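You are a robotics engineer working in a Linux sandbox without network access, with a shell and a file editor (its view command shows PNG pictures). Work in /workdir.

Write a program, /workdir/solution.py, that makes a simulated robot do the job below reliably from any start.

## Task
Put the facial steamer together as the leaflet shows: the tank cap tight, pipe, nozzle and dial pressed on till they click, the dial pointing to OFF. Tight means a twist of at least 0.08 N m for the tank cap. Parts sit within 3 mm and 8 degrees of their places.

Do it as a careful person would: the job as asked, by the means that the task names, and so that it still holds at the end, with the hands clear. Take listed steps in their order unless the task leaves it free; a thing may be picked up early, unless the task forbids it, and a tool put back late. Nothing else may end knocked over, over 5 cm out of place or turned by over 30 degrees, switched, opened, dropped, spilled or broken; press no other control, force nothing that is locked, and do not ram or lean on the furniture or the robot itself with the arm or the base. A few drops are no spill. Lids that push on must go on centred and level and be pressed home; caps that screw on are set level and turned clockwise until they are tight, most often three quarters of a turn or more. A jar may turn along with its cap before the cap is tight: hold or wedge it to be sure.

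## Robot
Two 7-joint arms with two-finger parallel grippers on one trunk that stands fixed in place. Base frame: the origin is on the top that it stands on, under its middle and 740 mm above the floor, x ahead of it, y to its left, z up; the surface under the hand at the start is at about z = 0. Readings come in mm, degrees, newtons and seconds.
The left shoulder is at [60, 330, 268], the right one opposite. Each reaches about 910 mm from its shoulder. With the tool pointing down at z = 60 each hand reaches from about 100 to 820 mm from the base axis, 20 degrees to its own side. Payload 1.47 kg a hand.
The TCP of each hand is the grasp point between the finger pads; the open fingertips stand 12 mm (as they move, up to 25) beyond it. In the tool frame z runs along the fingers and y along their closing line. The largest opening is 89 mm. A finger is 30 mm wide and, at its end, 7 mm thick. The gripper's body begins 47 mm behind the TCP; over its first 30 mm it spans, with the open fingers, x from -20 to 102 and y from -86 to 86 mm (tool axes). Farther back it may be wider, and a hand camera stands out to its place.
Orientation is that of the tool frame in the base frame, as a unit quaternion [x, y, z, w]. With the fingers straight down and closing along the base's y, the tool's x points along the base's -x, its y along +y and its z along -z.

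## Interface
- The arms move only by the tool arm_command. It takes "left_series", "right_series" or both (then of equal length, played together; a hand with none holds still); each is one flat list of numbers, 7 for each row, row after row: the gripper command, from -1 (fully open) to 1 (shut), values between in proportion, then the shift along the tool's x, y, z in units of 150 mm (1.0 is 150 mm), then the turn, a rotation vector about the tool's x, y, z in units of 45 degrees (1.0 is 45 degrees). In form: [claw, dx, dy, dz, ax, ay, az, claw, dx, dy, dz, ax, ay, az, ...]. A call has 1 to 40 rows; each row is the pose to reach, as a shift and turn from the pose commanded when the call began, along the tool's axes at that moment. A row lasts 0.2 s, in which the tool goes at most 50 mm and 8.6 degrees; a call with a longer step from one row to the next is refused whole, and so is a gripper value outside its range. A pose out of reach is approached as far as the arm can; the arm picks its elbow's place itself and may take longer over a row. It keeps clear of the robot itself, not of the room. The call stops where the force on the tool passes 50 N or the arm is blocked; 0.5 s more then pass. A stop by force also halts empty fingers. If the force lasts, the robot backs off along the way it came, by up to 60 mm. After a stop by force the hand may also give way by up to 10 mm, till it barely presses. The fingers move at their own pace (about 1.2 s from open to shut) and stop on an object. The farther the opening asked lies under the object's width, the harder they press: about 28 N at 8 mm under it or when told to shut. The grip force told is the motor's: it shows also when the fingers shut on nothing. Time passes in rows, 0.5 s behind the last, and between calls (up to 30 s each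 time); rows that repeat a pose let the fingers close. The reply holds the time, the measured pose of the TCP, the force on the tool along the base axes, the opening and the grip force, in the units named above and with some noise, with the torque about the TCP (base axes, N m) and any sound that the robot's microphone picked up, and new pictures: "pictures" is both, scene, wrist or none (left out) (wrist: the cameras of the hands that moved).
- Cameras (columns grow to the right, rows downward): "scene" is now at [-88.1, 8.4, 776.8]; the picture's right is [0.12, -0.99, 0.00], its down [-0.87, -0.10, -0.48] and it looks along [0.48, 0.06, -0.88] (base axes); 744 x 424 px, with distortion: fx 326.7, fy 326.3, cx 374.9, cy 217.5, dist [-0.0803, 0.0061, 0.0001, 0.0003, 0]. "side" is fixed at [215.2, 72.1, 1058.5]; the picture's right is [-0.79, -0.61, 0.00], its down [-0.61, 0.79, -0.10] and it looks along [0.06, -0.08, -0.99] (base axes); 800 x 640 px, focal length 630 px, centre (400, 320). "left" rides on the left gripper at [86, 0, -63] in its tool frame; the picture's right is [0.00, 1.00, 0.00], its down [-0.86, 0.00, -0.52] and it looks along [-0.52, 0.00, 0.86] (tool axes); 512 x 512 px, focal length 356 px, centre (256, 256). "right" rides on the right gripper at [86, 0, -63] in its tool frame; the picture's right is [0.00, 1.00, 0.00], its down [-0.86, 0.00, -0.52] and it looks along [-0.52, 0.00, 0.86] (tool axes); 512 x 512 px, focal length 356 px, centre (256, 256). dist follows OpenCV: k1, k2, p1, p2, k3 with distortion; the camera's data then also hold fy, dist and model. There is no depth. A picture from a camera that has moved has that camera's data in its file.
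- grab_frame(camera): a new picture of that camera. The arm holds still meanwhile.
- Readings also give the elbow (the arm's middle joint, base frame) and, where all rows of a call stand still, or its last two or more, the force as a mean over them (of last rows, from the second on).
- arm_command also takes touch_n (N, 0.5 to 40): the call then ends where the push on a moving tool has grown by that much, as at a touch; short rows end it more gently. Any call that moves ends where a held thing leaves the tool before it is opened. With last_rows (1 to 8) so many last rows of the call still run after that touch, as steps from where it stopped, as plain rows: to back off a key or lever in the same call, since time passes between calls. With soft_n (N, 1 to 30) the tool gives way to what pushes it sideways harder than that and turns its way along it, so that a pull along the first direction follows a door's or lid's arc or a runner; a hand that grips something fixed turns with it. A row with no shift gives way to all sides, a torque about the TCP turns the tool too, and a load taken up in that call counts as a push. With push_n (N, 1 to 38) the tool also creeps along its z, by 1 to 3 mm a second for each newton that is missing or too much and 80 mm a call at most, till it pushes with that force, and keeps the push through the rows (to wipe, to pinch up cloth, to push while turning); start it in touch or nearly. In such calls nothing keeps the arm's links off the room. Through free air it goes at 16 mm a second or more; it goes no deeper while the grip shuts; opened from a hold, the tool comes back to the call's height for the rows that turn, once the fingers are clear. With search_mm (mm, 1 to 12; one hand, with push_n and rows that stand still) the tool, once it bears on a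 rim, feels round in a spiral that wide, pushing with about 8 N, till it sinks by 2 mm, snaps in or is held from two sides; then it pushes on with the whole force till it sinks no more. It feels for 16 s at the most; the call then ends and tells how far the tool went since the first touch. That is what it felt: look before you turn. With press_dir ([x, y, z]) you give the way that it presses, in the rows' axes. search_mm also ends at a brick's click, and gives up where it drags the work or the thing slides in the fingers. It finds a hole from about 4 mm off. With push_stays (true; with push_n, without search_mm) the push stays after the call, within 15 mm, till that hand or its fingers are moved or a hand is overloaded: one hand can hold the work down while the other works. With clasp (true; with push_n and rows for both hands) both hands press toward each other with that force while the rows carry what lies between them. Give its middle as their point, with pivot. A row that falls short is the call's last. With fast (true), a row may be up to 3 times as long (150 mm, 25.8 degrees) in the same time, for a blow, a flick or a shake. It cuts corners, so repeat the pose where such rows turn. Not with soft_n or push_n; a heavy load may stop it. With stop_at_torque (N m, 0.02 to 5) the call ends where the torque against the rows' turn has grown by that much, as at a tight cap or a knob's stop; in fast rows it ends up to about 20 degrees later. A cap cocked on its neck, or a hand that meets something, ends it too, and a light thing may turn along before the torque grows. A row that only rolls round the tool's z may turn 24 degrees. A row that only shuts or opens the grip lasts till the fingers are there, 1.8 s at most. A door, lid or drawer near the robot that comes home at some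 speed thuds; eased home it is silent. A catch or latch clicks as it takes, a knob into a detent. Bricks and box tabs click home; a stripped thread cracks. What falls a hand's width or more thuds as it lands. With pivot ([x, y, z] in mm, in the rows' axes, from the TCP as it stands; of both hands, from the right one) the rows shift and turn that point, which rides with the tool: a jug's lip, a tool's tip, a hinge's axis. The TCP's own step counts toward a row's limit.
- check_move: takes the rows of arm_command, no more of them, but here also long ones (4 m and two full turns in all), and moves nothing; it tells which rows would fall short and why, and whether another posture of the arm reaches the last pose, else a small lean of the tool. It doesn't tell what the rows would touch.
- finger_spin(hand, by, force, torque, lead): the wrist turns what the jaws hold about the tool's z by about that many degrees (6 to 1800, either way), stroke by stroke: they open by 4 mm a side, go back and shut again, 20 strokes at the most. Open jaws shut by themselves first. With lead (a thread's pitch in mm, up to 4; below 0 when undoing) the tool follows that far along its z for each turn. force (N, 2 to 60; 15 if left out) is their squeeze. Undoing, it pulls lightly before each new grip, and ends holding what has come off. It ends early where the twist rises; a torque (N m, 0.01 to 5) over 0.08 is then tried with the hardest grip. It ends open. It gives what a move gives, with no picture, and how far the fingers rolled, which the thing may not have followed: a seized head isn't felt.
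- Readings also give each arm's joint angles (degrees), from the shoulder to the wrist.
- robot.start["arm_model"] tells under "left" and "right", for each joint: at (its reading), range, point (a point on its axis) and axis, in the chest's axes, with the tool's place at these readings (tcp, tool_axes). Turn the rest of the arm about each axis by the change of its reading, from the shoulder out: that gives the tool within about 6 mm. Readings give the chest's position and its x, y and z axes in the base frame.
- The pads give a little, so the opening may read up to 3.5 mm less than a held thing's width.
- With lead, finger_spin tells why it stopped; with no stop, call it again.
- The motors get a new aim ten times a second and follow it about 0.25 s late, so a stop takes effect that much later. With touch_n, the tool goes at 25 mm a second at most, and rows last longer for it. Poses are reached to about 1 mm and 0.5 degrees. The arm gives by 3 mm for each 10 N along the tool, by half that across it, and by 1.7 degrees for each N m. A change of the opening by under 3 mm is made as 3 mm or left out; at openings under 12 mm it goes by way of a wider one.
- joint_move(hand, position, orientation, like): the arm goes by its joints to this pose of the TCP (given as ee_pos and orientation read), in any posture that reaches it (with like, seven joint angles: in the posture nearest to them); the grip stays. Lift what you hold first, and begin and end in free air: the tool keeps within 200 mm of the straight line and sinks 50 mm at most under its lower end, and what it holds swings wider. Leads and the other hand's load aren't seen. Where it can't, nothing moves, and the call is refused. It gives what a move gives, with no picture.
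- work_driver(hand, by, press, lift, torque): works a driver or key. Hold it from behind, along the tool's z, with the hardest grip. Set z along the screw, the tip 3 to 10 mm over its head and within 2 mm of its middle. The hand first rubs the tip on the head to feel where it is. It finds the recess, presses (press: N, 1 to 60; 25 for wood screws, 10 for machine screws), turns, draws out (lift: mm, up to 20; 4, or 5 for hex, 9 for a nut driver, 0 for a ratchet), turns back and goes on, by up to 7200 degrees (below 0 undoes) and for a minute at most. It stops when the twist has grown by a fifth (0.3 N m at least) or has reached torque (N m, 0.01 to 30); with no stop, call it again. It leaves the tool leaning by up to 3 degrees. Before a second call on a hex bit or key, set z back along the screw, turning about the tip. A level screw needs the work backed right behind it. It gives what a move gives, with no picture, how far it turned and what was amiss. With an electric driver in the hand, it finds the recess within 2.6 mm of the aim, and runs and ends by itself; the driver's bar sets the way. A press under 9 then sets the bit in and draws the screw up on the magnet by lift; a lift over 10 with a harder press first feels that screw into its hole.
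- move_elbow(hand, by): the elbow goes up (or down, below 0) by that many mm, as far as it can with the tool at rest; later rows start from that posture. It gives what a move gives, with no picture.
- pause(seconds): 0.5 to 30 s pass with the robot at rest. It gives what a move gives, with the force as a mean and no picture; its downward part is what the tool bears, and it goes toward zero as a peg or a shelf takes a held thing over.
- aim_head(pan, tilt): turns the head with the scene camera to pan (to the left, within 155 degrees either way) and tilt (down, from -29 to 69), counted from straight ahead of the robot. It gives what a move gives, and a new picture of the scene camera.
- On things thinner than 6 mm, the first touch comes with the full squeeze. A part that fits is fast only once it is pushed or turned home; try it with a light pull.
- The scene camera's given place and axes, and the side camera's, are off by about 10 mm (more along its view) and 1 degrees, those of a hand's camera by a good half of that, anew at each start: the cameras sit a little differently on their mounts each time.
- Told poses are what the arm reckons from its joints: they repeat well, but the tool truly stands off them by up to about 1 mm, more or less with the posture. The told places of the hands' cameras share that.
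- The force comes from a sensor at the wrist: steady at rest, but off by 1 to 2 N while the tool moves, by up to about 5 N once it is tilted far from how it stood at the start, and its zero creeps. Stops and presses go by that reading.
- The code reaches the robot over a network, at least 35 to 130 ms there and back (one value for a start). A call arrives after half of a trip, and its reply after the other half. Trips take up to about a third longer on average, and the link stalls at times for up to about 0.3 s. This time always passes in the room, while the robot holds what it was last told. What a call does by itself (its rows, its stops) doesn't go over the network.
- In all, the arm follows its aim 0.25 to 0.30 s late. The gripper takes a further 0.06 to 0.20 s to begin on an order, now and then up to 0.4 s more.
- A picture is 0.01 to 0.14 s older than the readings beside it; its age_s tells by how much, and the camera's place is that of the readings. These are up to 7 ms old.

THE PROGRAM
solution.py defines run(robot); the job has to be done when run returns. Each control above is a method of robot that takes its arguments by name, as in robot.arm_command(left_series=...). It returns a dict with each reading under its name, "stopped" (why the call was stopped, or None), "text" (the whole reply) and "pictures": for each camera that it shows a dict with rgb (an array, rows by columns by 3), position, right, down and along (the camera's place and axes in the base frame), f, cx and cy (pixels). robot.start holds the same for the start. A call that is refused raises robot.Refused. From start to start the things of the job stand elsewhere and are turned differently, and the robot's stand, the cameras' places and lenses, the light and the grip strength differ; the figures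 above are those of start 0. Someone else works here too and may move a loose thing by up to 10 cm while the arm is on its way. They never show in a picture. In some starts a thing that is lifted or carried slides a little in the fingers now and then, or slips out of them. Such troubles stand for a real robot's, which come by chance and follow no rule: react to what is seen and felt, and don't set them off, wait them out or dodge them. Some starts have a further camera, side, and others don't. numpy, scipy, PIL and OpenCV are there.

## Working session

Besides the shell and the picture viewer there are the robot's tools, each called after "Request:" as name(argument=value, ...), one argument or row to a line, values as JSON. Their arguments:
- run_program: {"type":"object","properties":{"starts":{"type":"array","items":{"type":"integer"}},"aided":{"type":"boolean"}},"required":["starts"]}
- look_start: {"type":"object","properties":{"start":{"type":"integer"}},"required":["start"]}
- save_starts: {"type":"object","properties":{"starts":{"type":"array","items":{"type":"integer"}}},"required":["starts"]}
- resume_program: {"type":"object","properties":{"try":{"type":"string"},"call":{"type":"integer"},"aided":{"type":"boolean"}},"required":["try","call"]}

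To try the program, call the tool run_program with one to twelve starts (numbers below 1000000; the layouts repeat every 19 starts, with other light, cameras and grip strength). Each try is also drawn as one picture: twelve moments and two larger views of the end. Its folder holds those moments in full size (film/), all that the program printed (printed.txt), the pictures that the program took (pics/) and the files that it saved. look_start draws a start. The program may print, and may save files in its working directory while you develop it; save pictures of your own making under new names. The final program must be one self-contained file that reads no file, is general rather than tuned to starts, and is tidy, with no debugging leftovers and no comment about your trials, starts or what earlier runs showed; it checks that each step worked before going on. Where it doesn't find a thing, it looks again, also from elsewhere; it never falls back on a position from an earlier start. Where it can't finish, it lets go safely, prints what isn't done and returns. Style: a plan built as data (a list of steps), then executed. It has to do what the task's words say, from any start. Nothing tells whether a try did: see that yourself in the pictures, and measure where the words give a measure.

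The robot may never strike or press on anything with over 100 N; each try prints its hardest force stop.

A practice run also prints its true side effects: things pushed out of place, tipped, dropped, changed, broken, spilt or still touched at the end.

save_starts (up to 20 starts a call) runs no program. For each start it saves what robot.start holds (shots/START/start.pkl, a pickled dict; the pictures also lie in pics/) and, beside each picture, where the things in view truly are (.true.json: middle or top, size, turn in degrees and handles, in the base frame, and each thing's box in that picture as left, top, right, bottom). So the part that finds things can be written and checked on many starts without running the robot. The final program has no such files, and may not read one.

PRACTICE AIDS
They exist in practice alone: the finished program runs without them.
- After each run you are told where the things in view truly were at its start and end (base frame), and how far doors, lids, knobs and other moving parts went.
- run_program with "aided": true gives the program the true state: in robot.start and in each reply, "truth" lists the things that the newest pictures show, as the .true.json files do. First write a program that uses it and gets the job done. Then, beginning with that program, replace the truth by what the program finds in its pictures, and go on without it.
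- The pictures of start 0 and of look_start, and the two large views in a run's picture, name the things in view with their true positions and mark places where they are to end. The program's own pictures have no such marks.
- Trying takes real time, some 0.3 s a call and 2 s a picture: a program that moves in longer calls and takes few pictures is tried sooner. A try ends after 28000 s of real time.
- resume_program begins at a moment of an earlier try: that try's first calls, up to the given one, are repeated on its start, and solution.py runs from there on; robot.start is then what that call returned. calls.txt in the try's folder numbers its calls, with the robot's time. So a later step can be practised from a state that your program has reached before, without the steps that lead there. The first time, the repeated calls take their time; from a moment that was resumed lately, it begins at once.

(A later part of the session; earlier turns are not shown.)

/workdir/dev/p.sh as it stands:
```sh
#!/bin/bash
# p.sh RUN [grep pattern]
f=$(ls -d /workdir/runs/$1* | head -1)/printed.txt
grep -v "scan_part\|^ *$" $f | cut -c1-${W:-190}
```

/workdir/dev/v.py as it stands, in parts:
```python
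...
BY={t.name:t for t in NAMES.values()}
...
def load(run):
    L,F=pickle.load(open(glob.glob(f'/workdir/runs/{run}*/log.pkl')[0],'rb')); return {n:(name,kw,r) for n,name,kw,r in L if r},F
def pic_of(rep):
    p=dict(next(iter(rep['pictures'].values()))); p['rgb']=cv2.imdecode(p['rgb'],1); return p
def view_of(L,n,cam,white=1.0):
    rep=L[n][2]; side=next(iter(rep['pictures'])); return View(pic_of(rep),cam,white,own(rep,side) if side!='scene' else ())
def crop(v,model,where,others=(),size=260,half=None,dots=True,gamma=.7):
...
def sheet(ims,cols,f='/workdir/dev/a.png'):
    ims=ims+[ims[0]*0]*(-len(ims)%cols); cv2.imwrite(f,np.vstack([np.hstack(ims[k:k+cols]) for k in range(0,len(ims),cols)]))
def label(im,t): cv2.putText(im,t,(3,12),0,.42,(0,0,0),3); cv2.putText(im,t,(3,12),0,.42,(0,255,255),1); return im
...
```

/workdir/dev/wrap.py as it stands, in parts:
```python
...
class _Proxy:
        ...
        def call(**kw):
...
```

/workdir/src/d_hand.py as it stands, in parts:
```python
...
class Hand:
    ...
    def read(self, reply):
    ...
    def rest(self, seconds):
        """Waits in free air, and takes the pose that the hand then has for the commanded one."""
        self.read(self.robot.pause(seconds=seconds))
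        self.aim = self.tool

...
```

```bash
cd /workdir && dev/p.sh 024_start0 | sed -n '1,400p' | grep -n "" | grep "== step\|TROUBLE\|PICK\|MOUNT\|held\|Trying" | cut -c1-220
```

```text
1:== step 0.0 find_body body (call 0, cpu 1)
40:   MOUNT [-4.3  0.1 -9.4] [-0.01, -0.01, -0.07] support 0.81 body err [-0.3  0. ]
70:   MOUNT [ 4.2 -1.2  1.3] [0.13, 0.3, 0.18] support 0.78 body err [ 0.  -0.4]
71:== step 1.0 find_parts tray (call 42, cpu 31)
91:== step 2.0 set_on filter (call 58, cpu 46)
93:   PICK filter left polar [-14.4 294.6  48.8 -30.6  -0.    0.   -0. ] stretch 220 leeway 66 tilt 0->0 purchase 8 cpu 46
118:      held filter before err[ 0.2 -0.4 -0.1] after err[ 0.2 -0.4 -0.1] 
126:== step 2.1 press_home filter (call 80, cpu 47)
136:== step 3.0 set_on tank (call 88, cpu 48)
138:   PICK tank left polar [ -1.7 275.   76.7   1.7   0.    0.    0. ] stretch 207 leeway 79 tilt 0->0 purchase 22 cpu 49
163:      held tank before err[-0.6 -0.1  0.8] after err[-0.6 -0.1  0.8] 
172:== step 3.1 press_home tank (call 112, cpu 50)
182:== step 4.0 set_on cap (call 120, cpu 50)
184:   PICK cap left polar [-32.8 255.6  34.1 122.8   0.    0.    0. ] stretch 180 leeway 122 tilt 0->0 purchase 10 cpu 50
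200:!! TROUBLE the fingers did not close on the cap
201:Trying to screw the cap tight: the fingers did not close on the cap.
204:== step 4.0 set_on cap (call 133, cpu 51)
230:   PICK cap left polar [-18.9 287.8  34.3 -41.1   0.   -0.    0. ] stretch 212 leeway 74 tilt 0->0 purchase 10 cpu 56
253:      held cap before err[-0.2  0.6  0.1] after err[-0.2  0.6  0.1] 
267:== step 4.1 screw_down cap (call 180, cpu 57)
325:== step 4.2 tighten cap (call 240, cpu 58)
346:== step 4.3 press_home cap (call 259, cpu 58)
356:== step 5.0 set_on pipe (call 267, cpu 59)
361:   PICK pipe right polar [ -4.1 266.1  59.  -55.9  -0.  -37.   -0. ] stretch 305 leeway 55 tilt 0->0 purchase 35 cpu 61
```

View /workdir/runs/024_start11/film.png

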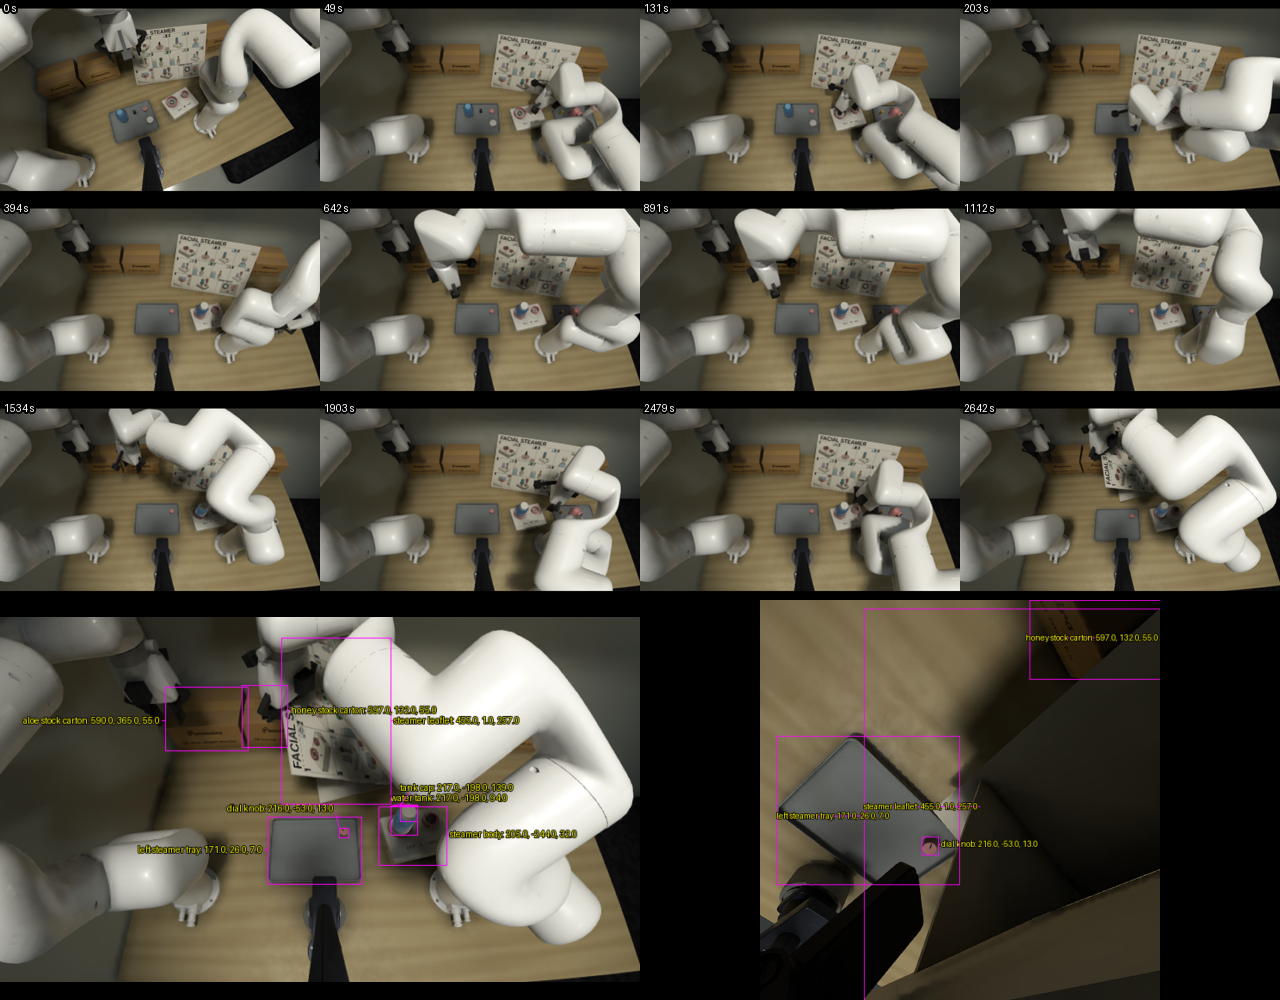

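```bash
cd /workdir && W=210 dev/p.sh 024_start0 | sed -n '182,232p;356,420p'
```

```text
== step 4.0 set_on cap (call 120, cpu 50)
      truth [275.0, 192.0, 13.0] -90.0 0 [4.0, 21.0]
   PICK cap left polar [-32.8 255.6  34.1 122.8   0.    0.    0. ] stretch 180 leeway 122 tilt 0->0 purchase 10 cpu 50
123 t221 l set_on>take>pick>pick>come_over>fly>rise>move [310.3  58.6 205.7] yaw-228 j7 -8 F[0.1 0.2 0.6] T[-0.01, 0.01, 0.0] w49.3  
124 t226 l set_on>take>pick>pick>come_over>fly>move [274.4 191.8 205.2] yaw-90 j7 98 F[ 0.2 -0.2  0.6] T[0.05, 0.02, 0.01] w49.3  
125 LOOK l set_on>take>pick>pick>come_over>look [274.5 191.7 205.3]
      fit dial track_round>track>fit_part 0.90/1.00 e27 at[344.6 196.8   4. ] moved[-0.3  0.3  0. ] err[-0.4 -0.2  0. ] -0.3
      mark dial yaw -150.0 true -150.0
      fit cap track_round>track>fit_part 0.86/1.00 e33 at[274.6 192.    4. ] moved[-0.2  0.5  0. ] err[-0.4  0.   0. ]
126 t233 l set_on>take>pick>pick>come_over>lower>feel [274.6 191.7  63.6] yaw-90 j7 96 F[-0.2 -0.1  0.4] T[0.03, -0.03, 0.01] w49.3  
127 LOOK l set_on>take>pick>pick>come_over>look [274.5 191.8  63.5]
      fit dial track_round>track>fit_part 0.91/1.00 e57 at[344.9 196.8   4. ] moved[0.3 0.  0. ] err[-0.1 -0.2  0. ] 0.0
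      mark dial yaw -149.6 true -150.0
      fit cap track_round>track>fit_part 0.51/1.00 e18 at[274.2 192.2   4. ] moved[-0.4  0.2  0. ] err[-57.8 -44.8   0. ]
128 t235 l set_on>take>pick>pick>lower>move [272.8 193.7  63.3] yaw-90 j7 96 F[0.  0.  0.3] T[0.02, 0.0, 0.01] w49.3  
129 t237 l set_on>take>pick>pick>lower>feel [272.9 193.6  34.3] yaw-90 j7 96 F[0.2 0.1 0.8] T[0.0, 0.03, 0.02] w49.3  
130 t239 l set_on>take>pick>pick>set_opening [272.9 193.6  34.2] yaw-90 j7 96 F[-0.   0.   0.7] T[0.01, -0.02, 0.02] w26.4  
131 t240 l set_on>take>pick>pick>let_go>set_opening [272.9 193.6  34.2] yaw-90 j7 96 F[-0.1  0.   0.7] T[0.01, -0.02, 0.01] w39.2  
!! TROUBLE the fingers did not close on the cap
Trying to screw the cap tight: the fingers did not close on the cap.
132 t242 l back_off>rise>move [272.8 193.7 205.8] yaw-90 j7 98 F[0.2 0.2 0.6] T[-0.01, 0.01, 0.0] w39.2  
133 pause {'seconds': 3}
== step 4.0 set_on cap (call 133, cpu 51)
      truth [332.0, 237.0, 13.0] -93.0 0 [4.0, 21.0]
135 t250 l set_on>take>hunt>overlook>fly>move [365.4 133.1 295. ] yaw-213 j7 -5 F[-0.2 -0.2  0.3] T[0.04, -0.03, 0.01] w70.4  
136 LOOK l set_on>take>hunt>overlook>look [365.2 133.2 294.9]
      fit cap take>hunt>fit_part 0.36/1.00 e-4 at[314.8  60.5 129.5] moved[3.4 1.9 0. ] err[ -17.2 -176.5  125.5]
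      fit cap take>hunt>fit_part 0.24/1.00 e-19 at[308.1  58.3 133.5] moved[-3.2 -0.4  0. ] err[ -23.9 -178.7  129.5]
      fit cap take>hunt>fit_part 0.22/1.00 e-20 at[310.   58.9 137.5] moved[-1.4  0.2  0. ] err[ -22.  -178.1  133.5]
      fit cap take>hunt>fit_part 0.23/1.00 e-18 at[312.   58.8 141.5] moved[0.7 0.1 0. ] err[ -20.  -178.2  137.5]
138 t257 l set_on>take>hunt>study>overlook>fly>move [328.2 212.3 206. ] yaw81 j7 -73 F[-0.2 -0.2  0.6] T[0.05, -0.03, 0.02] w70.4  
139 t260 l set_on>take>hunt>study>overlook>lower>feel [328.5 213.  149.5] yaw81 j7 -73 F[0. 0. 1.] T[0.01, 0.01, 0.01] w70.4  
140 LOOK l set_on>take>hunt>study>overlook>look [328.6 212.9 149.8]
142 t262 l set_on>take>hunt>study>overlook>fly>rise>move [328.8 213.1 206.5] yaw81 j7 -73 F[-0.2 -0.2  0.8] T[0.05, -0.03, 0.0] w70.4  
143 t266 l set_on>take>hunt>study>overlook>fly>move [355.5 228.7 206.4] yaw-199 j7 -4 F[-0.1 -0.1  0.7] T[0.04, -0.01, 0.01] w70.4  
144 t268 l set_on>take>hunt>study>overlook>lower>feel [355.7 229.  150.4] yaw-199 j7 -4 F[-0.3 -0.1  0.7] T[0.02, -0.04, 0.01] w70.4  
145 LOOK l set_on>take>hunt>study>overlook>look [355.6 229.  150.1]
147 t271 l set_on>take>hunt>study>overlook>fly>rise>move [355.4 229.1 205.7] yaw-199 j7 -4 F[-0.1  0.4  0.2] T[-0.05, -0.01, 0.0] w70.4  
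148 t274 l set_on>take>hunt>study>overlook>fly>move [343.9 257.9 206.2] yaw-119 j7 64 F[-0.2 -0.2  0.8] T[0.05, -0.04, 0.01] w70.4  
149 t277 l set_on>take>hunt>study>overlook>lower>feel [344.  257.8 150. ] yaw-119 j7 64 F[-0.1  0.1  0.7] T[0.0, -0.01, 0.01] w70.4  
150 LOOK l set_on>take>hunt>study>overlook>look [344.2 257.8 150.3]
      fit cap hunt>study>fit_part 0.84/1.00 e121 at[332.3 236.9   4.1] moved[-0.   0.   0.1] err[ 0.3 -0.1  0.1]
      fit cap hunt>study>fit_part 0.74/1.00 e42 at[332.2 236.9  19.9] moved[-0.5  0.5 -1.1] err[ 0.2 -0.1 15.9]
      fit cap hunt>study>fit_part 0.33/1.00 e-34 at[337.6 228.4  24.6] moved[-0.7 -0.5  4.2] err[ 5.6 -8.6 20.6]
      fit cap hunt>study>fit_part 0.74/1.00 e42 at[332.2 236.9  19.9] moved[-0.   0.  -1.1] err[ 0.2 -0.1 15.9]
      fit cap hunt>study>fit_part 0.85/1.00 e124 at[332.3 236.9   4.2] moved[-0.4  0.5  0.2] err[ 0.3 -0.1  0.2]
      fit cap hunt>study>fit_part 0.31/0.97 e-45 at[326.4 241.5  17. ] moved[-1.4 -0.7 -1.6] err[-5.6  4.5 13. ]
      fit cap hunt>study>fit_part 0.85/1.00 e124 at[332.3 236.9   4.2] moved[ 0. -0.  0.] err[ 0.3 -0.1  0.2]
   PICK cap left polar [-18.9 287.8  34.3 -41.1   0.   -0.    0. ] stretch 212 leeway 74 tilt 0->0 purchase 10 cpu 56
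153 t280 l set_on>take>pick>pick>come_over>fly>rise>move [343.5 258.1 206.1] yaw-119 j7 64 F[-0.2  0.   0.3] T[0.01, -0.03, 0.01] w49.3  
154 t284 l set_on>take>pick>pick>come_over>fly>move [331.9 236.9 206. ] yaw-240 j7 -41 F[0.1 0.2 0.7] T[-0.02, 0.01, 0.01] w49.3  
== step 5.0 set_on pipe (call 267, cpu 59)
      truth [321.0, -340.0, 54.0] -95.0 0 [4.0, 104.0]
268 t438 l set_on>take>choose_grip>hands_for>use>park>move [310.4  58.5 295.3] yaw-153 j7 60 F[-0.2 -0.1  0.2] T[0.04, -0.03, 0.0] w0.0  
269 t441 l set_on>take>choose_grip>hands_for>use>park>move [369.1 413.  295.5] yaw-165 j7 2 F[-0.2  0.2  0.3] T[-0.01, -0.04, 0.01] w40.0  
270 pause {'seconds': 0.5}
   PICK pipe right polar [ -4.1 266.1  59.  -55.9  -0.  -37.   -0. ] stretch 305 leeway 55 tilt 0->0 purchase 35 cpu 61
273 t448 r set_on>take>rearrange>pick>pick>come_over>fly>move [ 325.6 -348.9  209.9] yaw-240 j7 39 F[-0.3  0.  -0.4] T[0.04, -0.02, -0.01] w42.9  
274 LOOK r set_on>take>rearrange>pick>pick>come_over>look [ 325.8 -349.   210. ]
      fit nozzle track_round>track>fit_part 0.85/0.82 e44 at[ 328.1 -255.     4. ] moved[-0.2  0.4  0. ] err[-0.6 -0.4  0. ] -2.8
      fit pipe track_round>track>fit_part 0.85/0.87 e141 at[ 320.6 -339.6    4. ] moved[0.3 0.4 0. ] err[-0.4  0.4  0. ]
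      fit basket track_round>track>fit_part 0.90/0.76 e25 at[ 269.8 -174.     4. ] moved[-0.6  0.8  0. ] err[-1.2  1.   0. ]
      fit wick track_round>track>fit_part 0.97/0.85 e22 at[ 339.3 -185.8    4. ] moved[-0.1  0.4  0. ] err[-0.7  0.2  0. ]
275 t454 r set_on>take>rearrange>pick>pick>come_over>lower>feel [ 325.  -349.   150.8] yaw-240 j7 33 F[-0.4 -0.1 -0.2] T[0.04, -0.04, -0.03] w42.9  
276 LOOK r set_on>take>rearrange>pick>pick>come_over>look [ 325.2 -349.   151.1]
      fit nozzle track_round>track>fit_part 0.80/0.77 e39 at[ 328.4 -255.5    4. ] moved[ 0.3 -0.5  0. ] err[-0.3 -0.9  0. ] -3.1
      fit pipe track_round>track>fit_part 0.78/1.00 e162 at[ 320.9 -340.2    4. ] moved[ 0.3 -0.5  0. ] err[-0.1 -0.2  0. ]
      fit basket track_round>track>fit_part 0.00/0.00 e0 at[ 270.4 -174.8    4. ] moved[0. 0. 0.] err[-0.6  0.2  0. ]
      fit wick track_round>track>fit_part 0.94/0.71 e18 at[ 339.4 -186.1    4. ] moved[ 0.1 -0.4  0. ] err[-0.6 -0.1  0. ]
277 t456 r set_on>take>rearrange>pick>pick>lower>move [ 326.4 -349.2  151.2] yaw-240 j7 33 F[-0.4 -0.2 -0.1] T[0.04, -0.04, -0.03] w42.9  
278 t460 r set_on>take>rearrange>pick>pick>lower>feel [ 326.1 -348.8   59.2] yaw-240 j7 19 F[-0.5  0.  -0.2] T[0.02, -0.05, -0.03] w42.9  
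279 t462 r set_on>take>rearrange>pick>pick>set_opening [ 326.2 -348.8   59.3] yaw-240 j7 19 F[-0.4  0.1 -0.1] T[0.05, -0.04, -0.03] w30.1  
280 t463 r set_on>take>rearrange>pick>pick>feel [ 325.8 -349.    73.8] yaw-240 j7 21 F[-0.3 -0.2 -0.9] T[0.08, -0.02, -0.03] w30.1  
282 t466 r set_on>take>rearrange>put_down>fly>rise>move [ 325.4 -349.2  235.5] yaw-240 j7 42 F[-0.3 -0.3 -0.7] T[0.07, -0.03, -0.03] w29.1  
283 t470 r set_on>take>rearrange>put_down>fly>move [376.3 177.5 235.5] yaw-240 j7 84 F[-0.3 -0.3 -1. ] T[0.1, -0.01, -0.03] w29.1  
284 t472 r set_on>take>rearrange>put_down>fly>move [306.9 267.8 235. ] yaw-240 j7 94 F[-0.6 -0.2 -0.7] T[0.06, -0.06, -0.04] w29.1  
285 t472 r set_on>take>rearrange>put_down>lower>move [307.3 267.4 235.1] yaw-240 j7 94 F[-0.3 -0.1 -0.9] T[0.06, -0.01, -0.02] w29.1  
286 t480 r set_on>take>rearrange>put_down>lower>feel [307.  267.5  78. ] yaw-240 j7 78 F[-0.4 -0.4 -0.7] T[0.07, -0.03, -0.03] w29.1  
287 t483 r set_on>take>rearrange>put_down>feel [307.6 267.4  58.9] yaw-240 j7 76 F[-0.4  0.1  0. ] T[0.1, -0.05, -0.04] w29.1  ["stopped in row 16 (right hand): the force on the tool changed by as much as was a
288 t485 r set_on>take>rearrange>put_down>let_go>set_opening [307.6 267.4  58.9] yaw-240 j7 76 F[-0.4 -0.1 -0.3] T[0.06, -0.04, -0.04] w42.4  
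289 t486 r set_on>take>rearrange>put_down>move [313.7 257.1  74.7] yaw-240 j7 76 F[-0.5  0.  -0.5] T[0.04, -0.02, -0.02] w42.4  
290 t488 r set_on>take>rearrange>put_down>study>overlook>hands_for>use>park>move [313.9 256.9 295.9] yaw-240 j7 99 F[-0.4 -0.1 -0.4] T[0.05, -0.02, -0.03] w42.4  
291 t492 r set_on>take>rearrange>put_down>study>overlook>hands_for>use>park>move [ 421.4 -331.8  293.4] yaw-197 j7 24 F[-0.6  0.1 -0.2] T[-0.01, -0.09, 0.01] w39.7  
292 t494 r set_on>take>rearrange>put_down>study>overlook>hands_for>use>park>move [ 375.2 -387.8  295.1] yaw-190 j7 15 F[-0.3  0.1  0. ] T[0.0, -0.05, 0.02] w39.7  
293 pause {'seconds': 0.5}
295 t499 l set_on>take>rearrange>put_down>study>overlook>fly>move [300.4 217.7 254. ] yaw87 j7 -66 F[-0.2  0.2  0.4] T[-0.01, -0.04, 0.0] w70.1  
296 LOOK l set_on>take>rearrange>put_down>study>overlook>look [300.3 217.7 254. ]
298 t503 l set_on>take>rearrange>put_down>study>overlook>fly>move [359.9 263.6 254.3] yaw-192 j7 -4 F[0.1 0.2 0.3] T[-0.02, -0.01, 0.0] w70.1  
299 LOOK l set_on>take>rearrange>put_down>study>overlook>look [359.7 263.8 254.2]
301 t507 l set_on>take>rearrange>put_down>study>overlook>fly>move [325.2 330.2 254. ] yaw-113 j7 57 F[-0.1 -0.1  0.4] T[0.03, -0.01, 0.0] w70.1  
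302 LOOK l set_on>take>rearrange>put_down>study>overlook>look [325.3 330.1 254.1]
      fit pipe put_down>study>fit_part 0.85/1.00 e205 at[301.7 276.6   4. ] moved[-0.9  0.4 -0. ] err[-0.3 -0.4 -0. ]
      fit pipe put_down>study>fit_part 0.44/1.00 e81 at[301.6 276.5 102.6] moved[-1.   0.3 -1.4] err[-0.4 -0.5 98.6]
304 t511 l set_on>take>hunt>overlook>fly>move [436.2 330.3 295. ] yaw-180 j7 -1 F[-0.4 -0.1  0.3] T[0.04, -0.05, 0.0] w70.1  
305 LOOK l set_on>take>hunt>overlook>look [436.2 330.3 294.9]
      fit pipe take>hunt>fit_part 0.00/0.00 e0 at[329.6 -25.5  44.6] moved[0. 0. 0.] err[  27.6 -302.5   40.6]
      fit pipe take>hunt>fit_part 0.00/0.00 e0 at[329.6 -25.5  48.6] moved[0. 0. 0.] err[  27.6 -302.5   44.6]
      fit pipe take>hunt>fit_part 0.00/0.00 e0 at[329.6 -25.5  52.6] moved[0. 0. 0.] err[  27.6 -302.5   48.6]
      fit pipe take>hunt>fit_part 0.00/0.00 e0 at[329.6 -25.5  56.6] moved[0. 0. 0.] err[  27.6 -302.5   52.6]
      fit pipe take>hunt>fit_part 0.00/0.00 e0 at[329.6 -25.5  60.6] moved[0. 0. 0.] err[  27.6 -302.5   56.6]
307 t523 l set_on>take>hunt>study>overlook>fly>move [301.  267.4 209.8] yaw87 j7 -76 F[-0.3  0.4  0.4] T[-0.04, -0.04, 0.01] w70.1  
308 t526 l set_on>take>hunt>study>overlook>lower>feel [300.7 267.3 163.9] yaw87 j7 -75 F[-0.4  0.4  0.2] T[-0.04, -0.06, 0.0] w70.1  
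309 LOOK l set_on>take>hunt>study>overlook>look [301.1 267.3 164.3]
311 t528 l set_on>take>hunt>study>overlook>fly>rise>move [300.5 267.5 210.5] yaw87 j7 -75 F[-0.3  0.5  0.4] T[-0.05, -0.04, 0.0] w70.1  
312 t531 l set_on>take>hunt>study>overlook>fly>move [310.7 274.2 209.6] yaw-192 j7 -8 F[-0.6  0.   0.2] T[0.02, -0.09, 0.01] w70.1  
313 t534 l set_on>take>hunt>study>overlook>lower>feel [310.7 274.4 163.8] yaw-193 j7 -9 F[-0.4  0.3  0.5] T[-0.01, -0.06, 0.01] w70.1  
314 LOOK l set_on>take>hunt>study>overlook>look [310.7 274.6 164. ]
316 t536 l set_on>take>hunt>study>overlook>fly>rise>move [310.5 274.7 209.5] yaw-193 j7 -9 F[-0.3  0.2  0.2] T[-0.01, -0.04, 0.0] w70.1  
317 t539 l set_on>take>hunt>study>overlook>fly>move [305.4 285.4 210.3] yaw-113 j7 56 F[-0.1  0.4  0. ] T[-0.04, -0.01, 0.0] w70.1  
318 t542 l set_on>take>hunt>study>overlook>lower>feel [304.9 285.6 164. ] yaw-113 j7 56 F[-0.3  0.3  0.4] T[-0.01, -0.04, 0.01] w70.1  
319 LOOK l set_on>take>hunt>study>overlook>look [305.  285.7 164.3]
      fit pipe hunt>study>fit_part 0.89/1.00 e343 at[301.7 276.5   3.9] moved[ 0.  -0.1 -0.1] err[-0.3 -0.5 -0.1]
      fit pipe hunt>study>fit_part 0.89/1.00 e343 at[301.7 276.5   3.9] moved[ 0.  -0.1 -0.1] err[-0.3 -0.5 -0.1]
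      fit pipe hunt>study>fit_part 0.50/1.00 e177 at[301.7 276.5 102.7] moved[-1.  -0.4 -1.3] err[-0.3 -0.5 98.7]
      fit pipe hunt>study>fit_part 0.50/1.00 e178 at[301.7 276.5 102.7] moved[ 0.  -0.1 -1.3] err[-0.3 -0.5 98.7]
      fit pipe hunt>study>fit_part 0.50/1.00 e178 at[301.7 276.5 102.7] moved[ 0.1 -0.1 -1.3] err[-0.3 -0.5 98.7]
```

```bash
cd /workdir && W=200 dev/p.sh 024_start11 | grep -n "== step\|TROUBLE\|PICK\|MOUNT\|held" ; cat > dev/elb.py <<'E'
import sys
UPTO='f'
exec(open('/workdir/dev/v.py').read())
L,F=load(sys.argv[1]); side=sys.argv[2]; a,b,st=map(int,sys.argv[3:6])
last=-99
for n,(name,kw,r) in L.items():
    if a<=n<=b and n-last>=st and side+'_series' in kw and name=='arm_command':
        last=n; print(n,np.array(r[side+'_ee_pos']),'elbow',np.array(r[side+'_elbow']),'j',np.array(r[side+'_joint angles']).round(0))
E
python dev/elb.py 024_start11 right 0 1100 25
```

```text
1:== step 0.0 find_body body (call 0, cpu 1)
40:   MOUNT [4.5 4.1 2.2] [0.99, -0.05, 0.46] support 0.76 body err [-0.1 -0. ]
41:== step 1.0 find_parts tray (call 23, cpu 19)
59:== step 2.0 set_on filter (call 37, cpu 34)
61:   PICK filter right polar [ 61.2 384.6  48.8  73.8  -0.    0.   -0. ] stretch 310 leeway 63 tilt 0->0 purchase 8 cpu 34
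86:      held filter before err[-0.7 -0.1  0.3] after err[-0.7 -0.1  0.3] 
94:== step 2.1 press_home filter (call 60, cpu 35)
104:== step 3.0 set_on tank (call 68, cpu 35)
106:   PICK tank right polar [ 66.5 437.   76.7  -6.5  -0.    0.   -0. ] stretch 365 leeway 87 tilt 0->0 purchase 22 cpu 36
130:      held tank before err[-0.8 -0.3 -0.1] after err[-0.8 -0.3 -0.1] 
140:== step 3.1 press_home tank (call 93, cpu 37)
150:== step 4.0 set_on cap (call 101, cpu 38)
152:   PICK cap right polar [ 67.1 295.   34.1  22.9   0.    0.    0. ] stretch 219 leeway 48 tilt 0->0 purchase 10 cpu 38
176:      held cap before err[-0.5 -0.9  0.2] after err[-0.5 -0.9  0.2] 
190:== step 4.1 screw_down cap (call 132, cpu 39)
248:== step 4.2 tighten cap (call 192, cpu 40)
271:== step 4.3 press_home cap (call 213, cpu 40)
282:== step 5.0 set_on pipe (call 222, cpu 40)
286:   PICK pipe right polar [-57.4 326.   59.   -2.6  -0.  -37.   -0. ] stretch 415 leeway 37 tilt 0->0 purchase 35 cpu 43
701:!! TROUBLE the pipe is not to be seen
704:== step 5.0 set_on pipe (call 502, cpu 376)
1070:!! TROUBLE the pipe is not to be seen
1074:== step 5.0 set_on pipe (call 765, cpu 662)
1415:!! TROUBLE the pipe is not to be seen
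1418:== step 5.0 set_on pipe (call 1001, cpu 969)
1541:!! TROUBLE the right hand was stopped on its way
1544:== step 5.0 set_on pipe (call 1079, cpu 1117)
1549:!! TROUBLE the right hand fell short
1554:!! TROUBLE the right hand was stopped on its way
1558:TROUBLES [(501, 'the pipe is not to be seen'), (763, 'the pipe is not to be seen'), (1000, 'the pipe is not to be seen'), (1078, 'the right hand was stopped on its way'), (1083, 'the right hand fell s
5 [  68.1 -730.2  295.1] elbow [  59.  -304.1  565. ] j [-88. -15.  -0. 122.  -0.  74.  91.]
30 [ 234.6 -577.5  219.5] elbow [ -34.1 -257.9  541.1] j [-42. -33. -11. 148.  -7.  66.   6.]
55 [ 216.7 -198.4  106.7] elbow [-165.8 -346.9  461.1] j [ 12. -58.  35. 176.  34.  61. -28.]
80 [234.7  71.6  91.3] elbow [ 141.  -273.   548.9] j [  8.  12.  58. 134. -16.  41.  18.]
105 [174.3 -57.8 204.9] elbow [ -92.9 -383.1  517.9] j [ 30. -41.  33. 150.  23.  67. -44.]
130 [ 216.6 -199.5  164.8] elbow [-194.9 -323.   422.1] j [  5. -67.  33. 168.  31.  77.  16.]
160 [ 217.4 -197.7  161.9] elbow [-171.1 -368.1  451.9] j [ 15. -61.  25. 169.  23.  71.  25.]
190 [ 217.8 -197.8  159.8] elbow [-156. -395.  462.] j [ 21. -59.  19. 170.  17.  69.  30.]
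216 [ 217.3 -197.6  188.1] elbow [ -77.1 -507.9  464.1] j [ 50. -59.  -9. 166.  -8.  72. -68.]
241 [ 150.4 -570.3   58.8] elbow [ 133.  -406.9  545.9] j [-23.  13. -53. 140.  18.  71.  -1.]
266 [ 154.5 -569.8  164. ] elbow [-136.1 -267.   482.9] j [-27. -51. -40. 160. -33.  67.  28.]
291 [ 153.9 -568.6  209.8] elbow [-170.1 -289.   453.1] j [-18. -59. -40. 154. -34.  80.  34.]
316 [ 247.2 -146.4  150.5] elbow [ -20.1 -446.1  530. ] j [ 52. -38.  -8. 163.  -6.  55. 145.]
341 [ 142.4 -566.4  210.6] elbow [-221.9 -415.   313. ] j [  9. -88. -49. 151. -52. 107. 135.]
366 [ 144.9 -569.7  210.3] elbow [-170.2 -282.8  451. ] j [-20. -60. -40. 154. -34.  81.  92.]
392 [ 205.1 -625.   210.4] elbow [-180. -462.  385.] j [ 19. -72. -59. 140. -54.  95. -27.]
418 [ 177.4 -133.1  295.3] elbow [  84.9 -543.   475. ] j [ 92. -55. -20. 145. -17.  89. -16.]
443 [  59.6 -716.9  294.8] elbow [-194.  -414.   398.1] j [  9. -70. -56. 118. -54. 107. 133.]
468 [ 246.2 -347.7  149.8] elbow [-164.9 -461.9  411.1] j [ 25. -70. -30. 172. -29.  76.  99.]
494 [266.5 -67.9 295.4] elbow [  52.1 -436.1  546.1] j [ 76. -30. -20. 132. -10.  77.  91.]
519 [ 430.3 -137.7  295.8] elbow [  75.1 -375.1  562.3] j [ 68. -15. -36. 118.  -9.  74. -39.]
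545 [ 201.8 -811.   294.7] elbow [ -23.1 -449.   528.1] j [ 34. -27. -92.  99. -27.  81.  20.]
570 [ 176.8 -511.3  150. ] elbow [-199.9 -311.9  412. ] j [-12. -68. -44. 167. -41.  78.  36.]
595 [ 146.  -569.4  209.3] elbow [-198.  -321.1  416. ] j [-10. -67. -45. 153. -41.  87.  99.]
620 [ 142.1 -566.4  164.3] elbow [-189.  -300.1  427.9] j [-16. -64. -49. 160. -44.  78. 117.]
645 [ 157.3 -590.1  149.7] elbow [-216.  -440.   275.2] j [ 13. -93. -62. 153. -66. 106. -17.]
671 [284.6 -40.7 284. ] elbow [ -99.2 -221.1  494.9] j [ 158.   46. -126.  126.   35.   86.   25.]
696 [ 194.  -279.7  210.2] elbow [-183.  -163.2  308.9] j [ 150.   91. -152.  165.   29.  104.  -43.]
721 [ 154.  -568.9  209.8] elbow [ 190.9 -144.   459.9] j [  63.   57. -141.  154.   32.   79.  -32.]
746 [ 263.9 -590.6  210.3] elbow [ 117.  -195.8  528. ] j [  81.   36. -138.  144.   25.   67.  -99.]
771 [ 441.6 -807.   295.2] elbow [ 251.1 -433.2  472. ] j [-16.  41. -62.  66.  36.  91.  -2.]
796 [ 237.5 -563.   294.9] elbow [ 137.8 -150.9  493. ] j [  76.   49. -144.  137.   26.   86.  -28.]
821 [450.6  84.7 294.5] elbow [ 78.1 -85.  436.3] j [ 98.  56. -95.  78.  57. 101. -48.]
846 [ 150.4 -569.5  164.6] elbow [ 251.  -155.3  415. ] j [  52.   66. -128.  158.   47.   81.  -23.]
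871 [  -7.7 -849.8  210.1] elbow [ 133.1 -454.8  528. ] j [-40.  23. -66. 105.  23.  67. -16.]
896 [ 153.8 -569.5  210.2] elbow [ -33.1 -190.2  514.1] j [-59. -44.  -8. 156.  -6.  68.   6.]
942 [ 436.7 -153.1  239.4] elbow [  54.9 -324.   565.9] j [ 17. -11.   8. 126.   2.  64. -35.]
967 [  71.5 -524.7  294.8] elbow [-139.  -176.1  427.8] j [-42. -67. -23. 147. -21.  97.  98.]
993 [ 424.7 -122.9  295.3] elbow [  43.  -313.   565.1] j [  7. -12.  20. 118.   5.  74. 103.]
1018 [ 430.7 -138.4  294.8] elbow [  46.2 -320.   565. ] j [ 12. -12.  14. 118.   3.  74. -49.]
1043 [ 202.2 -811.3  293.8] elbow [  98.9 -399.   555. ] j [-34.   6. -42. 100.   5.  75.  -4.]
1068 [ 457.7 -584.3  270.1] elbow [ 208.  -239.   509.9] j [  49.   36. -100.  109.   36.   81.   62.]
```

```bash
cd /workdir && W=200 dev/p.sh 024_start11 | sed -n '1520,1556p'; python dev/elb.py 024_start11 right 1062 1090 1; W=200 dev/p.sh 024_start11 | sed -n '300,701p' | grep "LOOK.*hunt>overlook\|study>fit_part 0.[5-9]" | cut -c1-150 | head -70
```

```text
      fit pipe take>hunt>fit_part 1.00/0.01 e1 at[ 233.3 -283.4   48.8] moved[-1.7 -0.6  0. ] err[ 82.3 277.6  44.8]
      fit pipe take>hunt>fit_part 0.50/0.02 e0 at[ 237.4 -282.3   52.8] moved[2.4 0.5 0. ] err[ 86.4 278.7  48.8]
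      fit pipe take>hunt>fit_part 1.00/0.02 e1 at[ 234.3 -282.3   56.8] moved[-0.7  0.4  0. ] err[ 83.3 278.7  52.8]
      fit pipe take>hunt>fit_part 0.80/0.05 e2 at[ 233.3 -283.5   60.8] moved[-1.7 -0.8  0. ] err[ 82.3 277.5  56.8]
1065 t2597 r set_on>take>hunt>study>overlook>fly>move [ 435.1 -563.4  270.1] yaw38 j7 77 F[ 0.2 -0.3 -0.2] T[0.05, 0.02, 0.0] w70.0  
1066 LOOK r set_on>take>hunt>study>overlook>look [ 435.2 -563.5  270.2]
1068 t2600 r set_on>take>hunt>study>overlook>fly>move [ 457.7 -584.3  270.1] yaw58 j7 62 F[ 0.4 -0.5 -0.6] T[0.08, 0.05, 0.0] w70.0  
1069 LOOK r set_on>take>hunt>study>overlook>look [ 457.5 -584.2  269.9]
1071 t2602 r set_on>take>hunt>study>overlook>fly>move [ 457.6 -584.2  270. ] yaw58 j7 62 F[ 0.3 -0.4 -0.4] T[0.06, 0.04, 0.0] w70.0  
1072 LOOK r set_on>take>hunt>study>overlook>look [ 457.6 -584.2  270. ]
      fit pipe hunt>study>fit_part 0.20/1.00 e-95 at[ 455.4 -502.    17.8] moved[-0.8 -4.4  1.9] err[304.4  59.   13.8]
      fit pipe hunt>study>fit_part 0.18/1.00 e-110 at[ 552.6 -525.3   19.4] moved[-1.  -4.8  4.3] err[401.6  35.7  15.4]
1074 t2608 r set_on>take>hunt>overlook>fly>move [242.9 -98.4 293.7] yaw-229 j7 49 F[ 0.4 -0.4 -0.3] T[0.05, 0.03, 0.0] w70.0  
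1075 LOOK r set_on>take>hunt>overlook>look [242.9 -98.4 293.7]
      fit pipe take>hunt>fit_part 0.00/0.00 e0 at[ 235.  -282.8   44.8] moved[0. 0. 0.] err[ 84.  278.2  40.8]
      fit pipe take>hunt>fit_part 0.00/0.00 e0 at[ 235.  -282.8   48.8] moved[0. 0. 0.] err[ 84.  278.2  44.8]
      fit pipe take>hunt>fit_part 0.00/0.00 e0 at[ 235.  -282.8   52.8] moved[0. 0. 0.] err[ 84.  278.2  48.8]
      fit pipe take>hunt>fit_part 0.00/0.00 e0 at[ 235.  -282.8   56.8] moved[0. 0. 0.] err[ 84.  278.2  52.8]
      fit pipe take>hunt>fit_part 0.00/0.00 e0 at[ 235.  -282.8   60.8] moved[0. 0. 0.] err[ 84.  278.2  56.8]
   check look>cheapest>in_reach>can_reach>reaches right hand would fall short: row 6, 7 (row 6: the arm would meet the robot's body; short by 5.0 mm and 53.0 degrees; another postu
1078 t2628 r set_on>take>hunt>overlook>fly>move [294.   -0.7 305. ] yaw-140 j7 -18 F[-1.7 -2.8  3.1] T[0.08, -0.05, -0.27] w71.6  ['stops so far: 1, the hardest at 64 N', 'stopped in row 15 (right han
!! TROUBLE the right hand was stopped on its way
Trying to click the pipe into its socket: the right hand was stopped on its way.
1079 pause {'seconds': 3}
== step 5.0 set_on pipe (call 1079, cpu 1117)
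      truth [151.0, -561.0, 54.0] -119.0 0 [4.0, 104.0]
1081 t2633 r set_on>take>hunt>overlook>fly>move [355.7  93.6 297.1] yaw-125 j7 -25 F[-5.7  1.   5.6] T[0.06, -0.16, -0.26] w74.4  ['stops so far: 1, the hardest at 64 N']
1082 t2634 r set_on>take>hunt>overlook>fly>move [356.1  93.9 297.1] yaw-125 j7 -24 F[-11.    2.4  10.1] T[-0.05, -0.4, -0.49] w74.4  ['stops so far: 1, the hardest at 64 N']
1083 t2636 r set_on>take>hunt>overlook>fly>move [360.1  89.  294.7] yaw-125 j7 -25 F[-5.7  0.6  8.6] T[-0.11, -0.34, -0.26] w74.8  ['stops so far: 1, the hardest at 64 N']
!! TROUBLE the right hand fell short
Trying to click the pipe into its socket: the right hand fell short.
1084 pause {'seconds': 3}
1085 t2641 r park_both>park>move [360.1  89.1 294.8] yaw-125 j7 -25 F[-6.3  0.7  8.8] T[-0.14, -0.44, -0.36] w74.8  ['stops so far: 1, the hardest at 64 N']
1086 t2642 r park_both>park>move [372.7  73.6 306.2] yaw-128 j7 -24 F[-8.4  0.7  6.5] T[0.24, -0.13, -0.43] w73.6  ['stops so far: 2, the hardest at 73 N', 'stopped in row 3 (right hand): the force on
!! TROUBLE the right hand was stopped on its way
Trying to let go and stand clear: the right hand was stopped on its way.
Not done: click the pipe into its socket; put the basket in the pipe; put the wick in the basket; click the nozzle onto the pipe; click the dial on; see that the dial points to OFF; take the hands awa
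1062 [ 442.7 -806.8  295.3] elbow [ 251.9 -433.9  471.3] j [-16.  42. -61.  65.  35.  91.  -1.]
1063 [ 442.3 -806.7  295.7] elbow [ 251.  -432.8  470.8] j [-16.  41. -61.  65.  35.  91.  -1.]
1065 [ 435.1 -563.4  270.1] elbow [ 207.1 -202.9  492.8] j [  56.   43. -109.  115.   41.   84.   77.]
1066 [ 435.2 -563.5  270.2] elbow [ 207.1 -202.9  492.8] j [  56.   43. -109.  115.   41.   84.   77.]
1068 [ 457.7 -584.3  270.1] elbow [ 208.  -239.   509.9] j [  49.   36. -100.  109.   36.   81.   62.]
1069 [ 457.5 -584.2  269.9] elbow [ 208.  -238.   509.1] j [  49.   36. -100.  109.   36.   81.   62.]
1071 [ 457.6 -584.2  270. ] elbow [ 208.  -238.   509.1] j [  49.   36. -100.  109.   36.   81.   62.]
1072 [ 457.6 -584.2  270. ] elbow [ 208.  -238.   509.1] j [  49.   36. -100.  109.   36.   81.   62.]
1074 [242.9 -98.4 293.7] elbow [-143.9 -149.9  388. ] j [ 146.   73. -134.  133.   45.  107.   49.]
1075 [242.9 -98.4 293.7] elbow [-143.9 -149.9  388. ] j [ 146.   73. -134.  133.   45.  107.   49.]
1078 [294.   -0.7 305. ] elbow [ -84.  -192.1  489.2] j [ 150.   46. -118.  116.   36.   89.  -18.]
1081 [355.7  93.6 297.1] elbow [  11.  -159.2  507.1] j [123.  35. -90.  96.  36.  85. -25.]
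1082 [356.1  93.9 297.1] elbow [  14.  -156.9  505. ] j [122.  36. -89.  94.  35.  86. -24.]
1083 [360.1  89.  294.7] elbow [  14.  -159.   507.1] j [122.  35. -89.  95.  35.  85. -25.]
1085 [360.1  89.1 294.8] elbow [  14.  -159.   507.1] j [122.  35. -89.  96.  35.  85. -25.]
1086 [372.7  73.6 306.2] elbow [  12.  -164.9  511. ] j [124.  34. -93.  97.  35.  84. -24.]
      fit pipe put_down>study>fit_part 0.86/1.00 e215 at[ 149.9 -560.9    3.7] moved[ 0.1  0.7 -0.3] err[-1.1  0.1 -0.3]
256 LOOK r set_on>take>hunt>overlook>look [ 269.4 -643.4  293.5]
      fit pipe hunt>study>fit_part 0.91/1.00 e351 at[ 150.2 -561.1    4. ] moved[-0.4  0.4  0. ] err[-0.8 -0.1  0. ]
      fit pipe hunt>study>fit_part 0.91/1.00 e351 at[ 150.2 -561.1    4. ] moved[-0.4  0.5  0. ] err[-0.8 -0.1  0. ]
275 LOOK r set_on>take>hunt>overlook>look [ 237.2 -562.8  294.7]
278 LOOK r set_on>take>hunt>overlook>look [ 200.4 -811.   295.5]
      fit pipe hunt>study>fit_part 0.87/1.00 e328 at[ 150.2 -561.1    4.1] moved[ 0.2 -0.4  0.1] err[-0.8 -0.1  0.1]
      fit pipe hunt>study>fit_part 0.87/1.00 e328 at[ 150.2 -561.1    4.1] moved[ 0.2 -0.4  0.1] err[-0.8 -0.1  0.1]
298 LOOK r set_on>take>hunt>overlook>look [ 450.7 -573.4  295.4]
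301 LOOK r set_on>take>hunt>overlook>look [ 441.2 -807.5  295.6]
305 LOOK r set_on>take>hunt>overlook>look [ 273.4 -286.5  295. ]
308 LOOK r set_on>take>hunt>overlook>look [ 431.  -138.1  294.7]
311 LOOK r set_on>take>hunt>overlook>look [207.6  90.4 294.3]
330 LOOK r set_on>take>hunt>overlook>look [450.8  83.8 294.5]
334 LOOK r set_on>take>hunt>overlook>look [223.5 118.2 294.3]
338 LOOK r set_on>take>hunt>overlook>look [ 309.8 -504.7  295.6]
      fit pipe hunt>study>fit_part 0.87/1.00 e329 at[ 150.3 -561.5    3.9] moved[-0.2  0.6 -0.1] err[-0.7 -0.5 -0.1]
      fit pipe hunt>study>fit_part 0.87/1.00 e329 at[ 150.3 -561.5    3.9] moved[-0.2  0.6 -0.1] err[-0.7 -0.5 -0.1]
      fit pipe hunt>study>fit_part 0.87/1.00 e329 at[ 150.3 -561.5    3.9] moved[-0.2  0.6 -0.1] err[-0.7 -0.5 -0.1]
      fit pipe hunt>study>fit_part 0.86/1.00 e325 at[ 150.3 -561.5    3.9] moved[-1.   0.1 -0.1] err[-0.7 -0.5 -0.1]
357 LOOK r set_on>take>hunt>overlook>look [ 244.9 -393.2  295.2]
      fit pipe hunt>study>fit_part 0.90/1.00 e357 at[ 150.1 -561.2    4. ] moved[-0.3  1.2 -0. ] err[-0.9 -0.2 -0. ]
      fit pipe hunt>study>fit_part 0.90/1.00 e357 at[ 150.1 -561.2    4. ] moved[-0.3  1.2 -0. ] err[-0.9 -0.2 -0. ]
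      fit pipe hunt>study>fit_part 0.90/1.00 e357 at[ 150.1 -561.2    4. ] moved[-0.3  1.2 -0. ] err[-0.9 -0.2 -0. ]
      fit pipe hunt>study>fit_part 0.90/1.00 e354 at[ 150.1 -561.2    4. ] moved[-0.9  0.1  0. ] err[-0.9 -0.2  0. ]
394 LOOK r set_on>take>hunt>overlook>look [ 270.1 -655.   295. ]
      fit pipe hunt>study>fit_part 0.89/1.00 e330 at[ 150.1 -561.1    4.1] moved[0.2 0.2 0.1] err[-0.9 -0.1  0.1]
413 LOOK r set_on>take>hunt>overlook>look [ 425.  -366.5  294.5]
416 LOOK r set_on>take>hunt>overlook>look [ 433.7 -599.5  293.9]
420 LOOK r set_on>take>hunt>overlook>look [ 155.7 -134.9  295.2]
423 LOOK r set_on>take>hunt>overlook>look [ 355.  -143.7  294.5]
426 LOOK r set_on>take>hunt>overlook>look [130.5  89.1 294.9]
429 LOOK r set_on>take>hunt>overlook>look [311.5  52.1 295.3]
434 LOOK r set_on>take>hunt>overlook>look [222.8 118.7 295. ]
438 LOOK r set_on>take>hunt>overlook>look [ 106.2 -594.5  295.3]
441 LOOK r set_on>take>hunt>overlook>look [  71.8 -525.7  294.8]
444 LOOK r set_on>take>hunt>overlook>look [  59.7 -716.7  294.9]
      fit pipe hunt>study>fit_part 0.85/1.00 e312 at[ 150.1 -561.7    4.1] moved[ 0.9 -0.9  0.1] err[-0.9 -0.7  0.1]
      fit pipe hunt>study>fit_part 0.85/1.00 e312 at[ 150.1 -561.7    4.1] moved[2.1 0.1 0.1] err[-0.9 -0.7  0.1]
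      fit pipe hunt>study>fit_part 0.85/1.00 e314 at[ 150.1 -561.7    4.1] moved[ 1.8 -0.2  0.1] err[-0.9 -0.7  0.1]
463 LOOK r set_on>take>hunt>overlook>look [ 339.7 -567.6  294.2]
486 LOOK r set_on>take>hunt>overlook>look [ 365.9 -810.   295. ]
489 LOOK r set_on>take>hunt>overlook>look [ 222.5 -343.   294.8]
492 LOOK r set_on>take>hunt>overlook>look [ 408.1 -355.7  294.5]
495 LOOK r set_on>take>hunt>overlook>look [266.9 -68.3 295.4]
498 LOOK r set_on>take>hunt>overlook>look [ 424.7 -123.2  294.2]
501 LOOK r set_on>take>hunt>overlook>look [223.8 118.5 295.5]
```

```bash
cd /workdir && cat > dev/f.py <<'E'
"""f.py RUN call[:part[:k]] ... : draws the fits made after these calls"""
import sys
UPTO='f'
exec(open('/workdir/dev/v.py').read())
L,F=load(sys.argv[1]); ims=[]
for a in sys.argv[2:]:
    n,*rest=a.split(':'); n=int(n)
    fs=[f for f in F if f[0]==n and (not rest or f[1]==rest[0]) and f[1]]
    if len(rest)>1: fs=[fs[int(rest[1])]]
    for f in fs[-6:] if len(rest)<2 else fs:
        m=max(k for k in L if k<=n and L[k][2].get('pictures'))
        v=view_of(L,m,f[3][-1],f[11])
        ims.append(label(crop(v,BY[f[1]].model,f[7],size=320),'%d %s %s %.2f/%.2f'%(n,f[1],f[2][-2:][0],f[8],f[9])))
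    m=max(k for k in L if k<=n and L[k][2].get('pictures'))
    ims.append(label(cv2.resize(np.clip(255*(pic_of(L[m][2])['rgb'][::-1,::-1,::-1]/255)**.7,0,255).astype(np.uint8),(320,320),interpolation=cv2.INTER_AREA),str(m)))
sheet(ims,4)
E
python dev/f.py 024_start0 125:cap 127:cap 302:pipe
```

```text
(no output)
```

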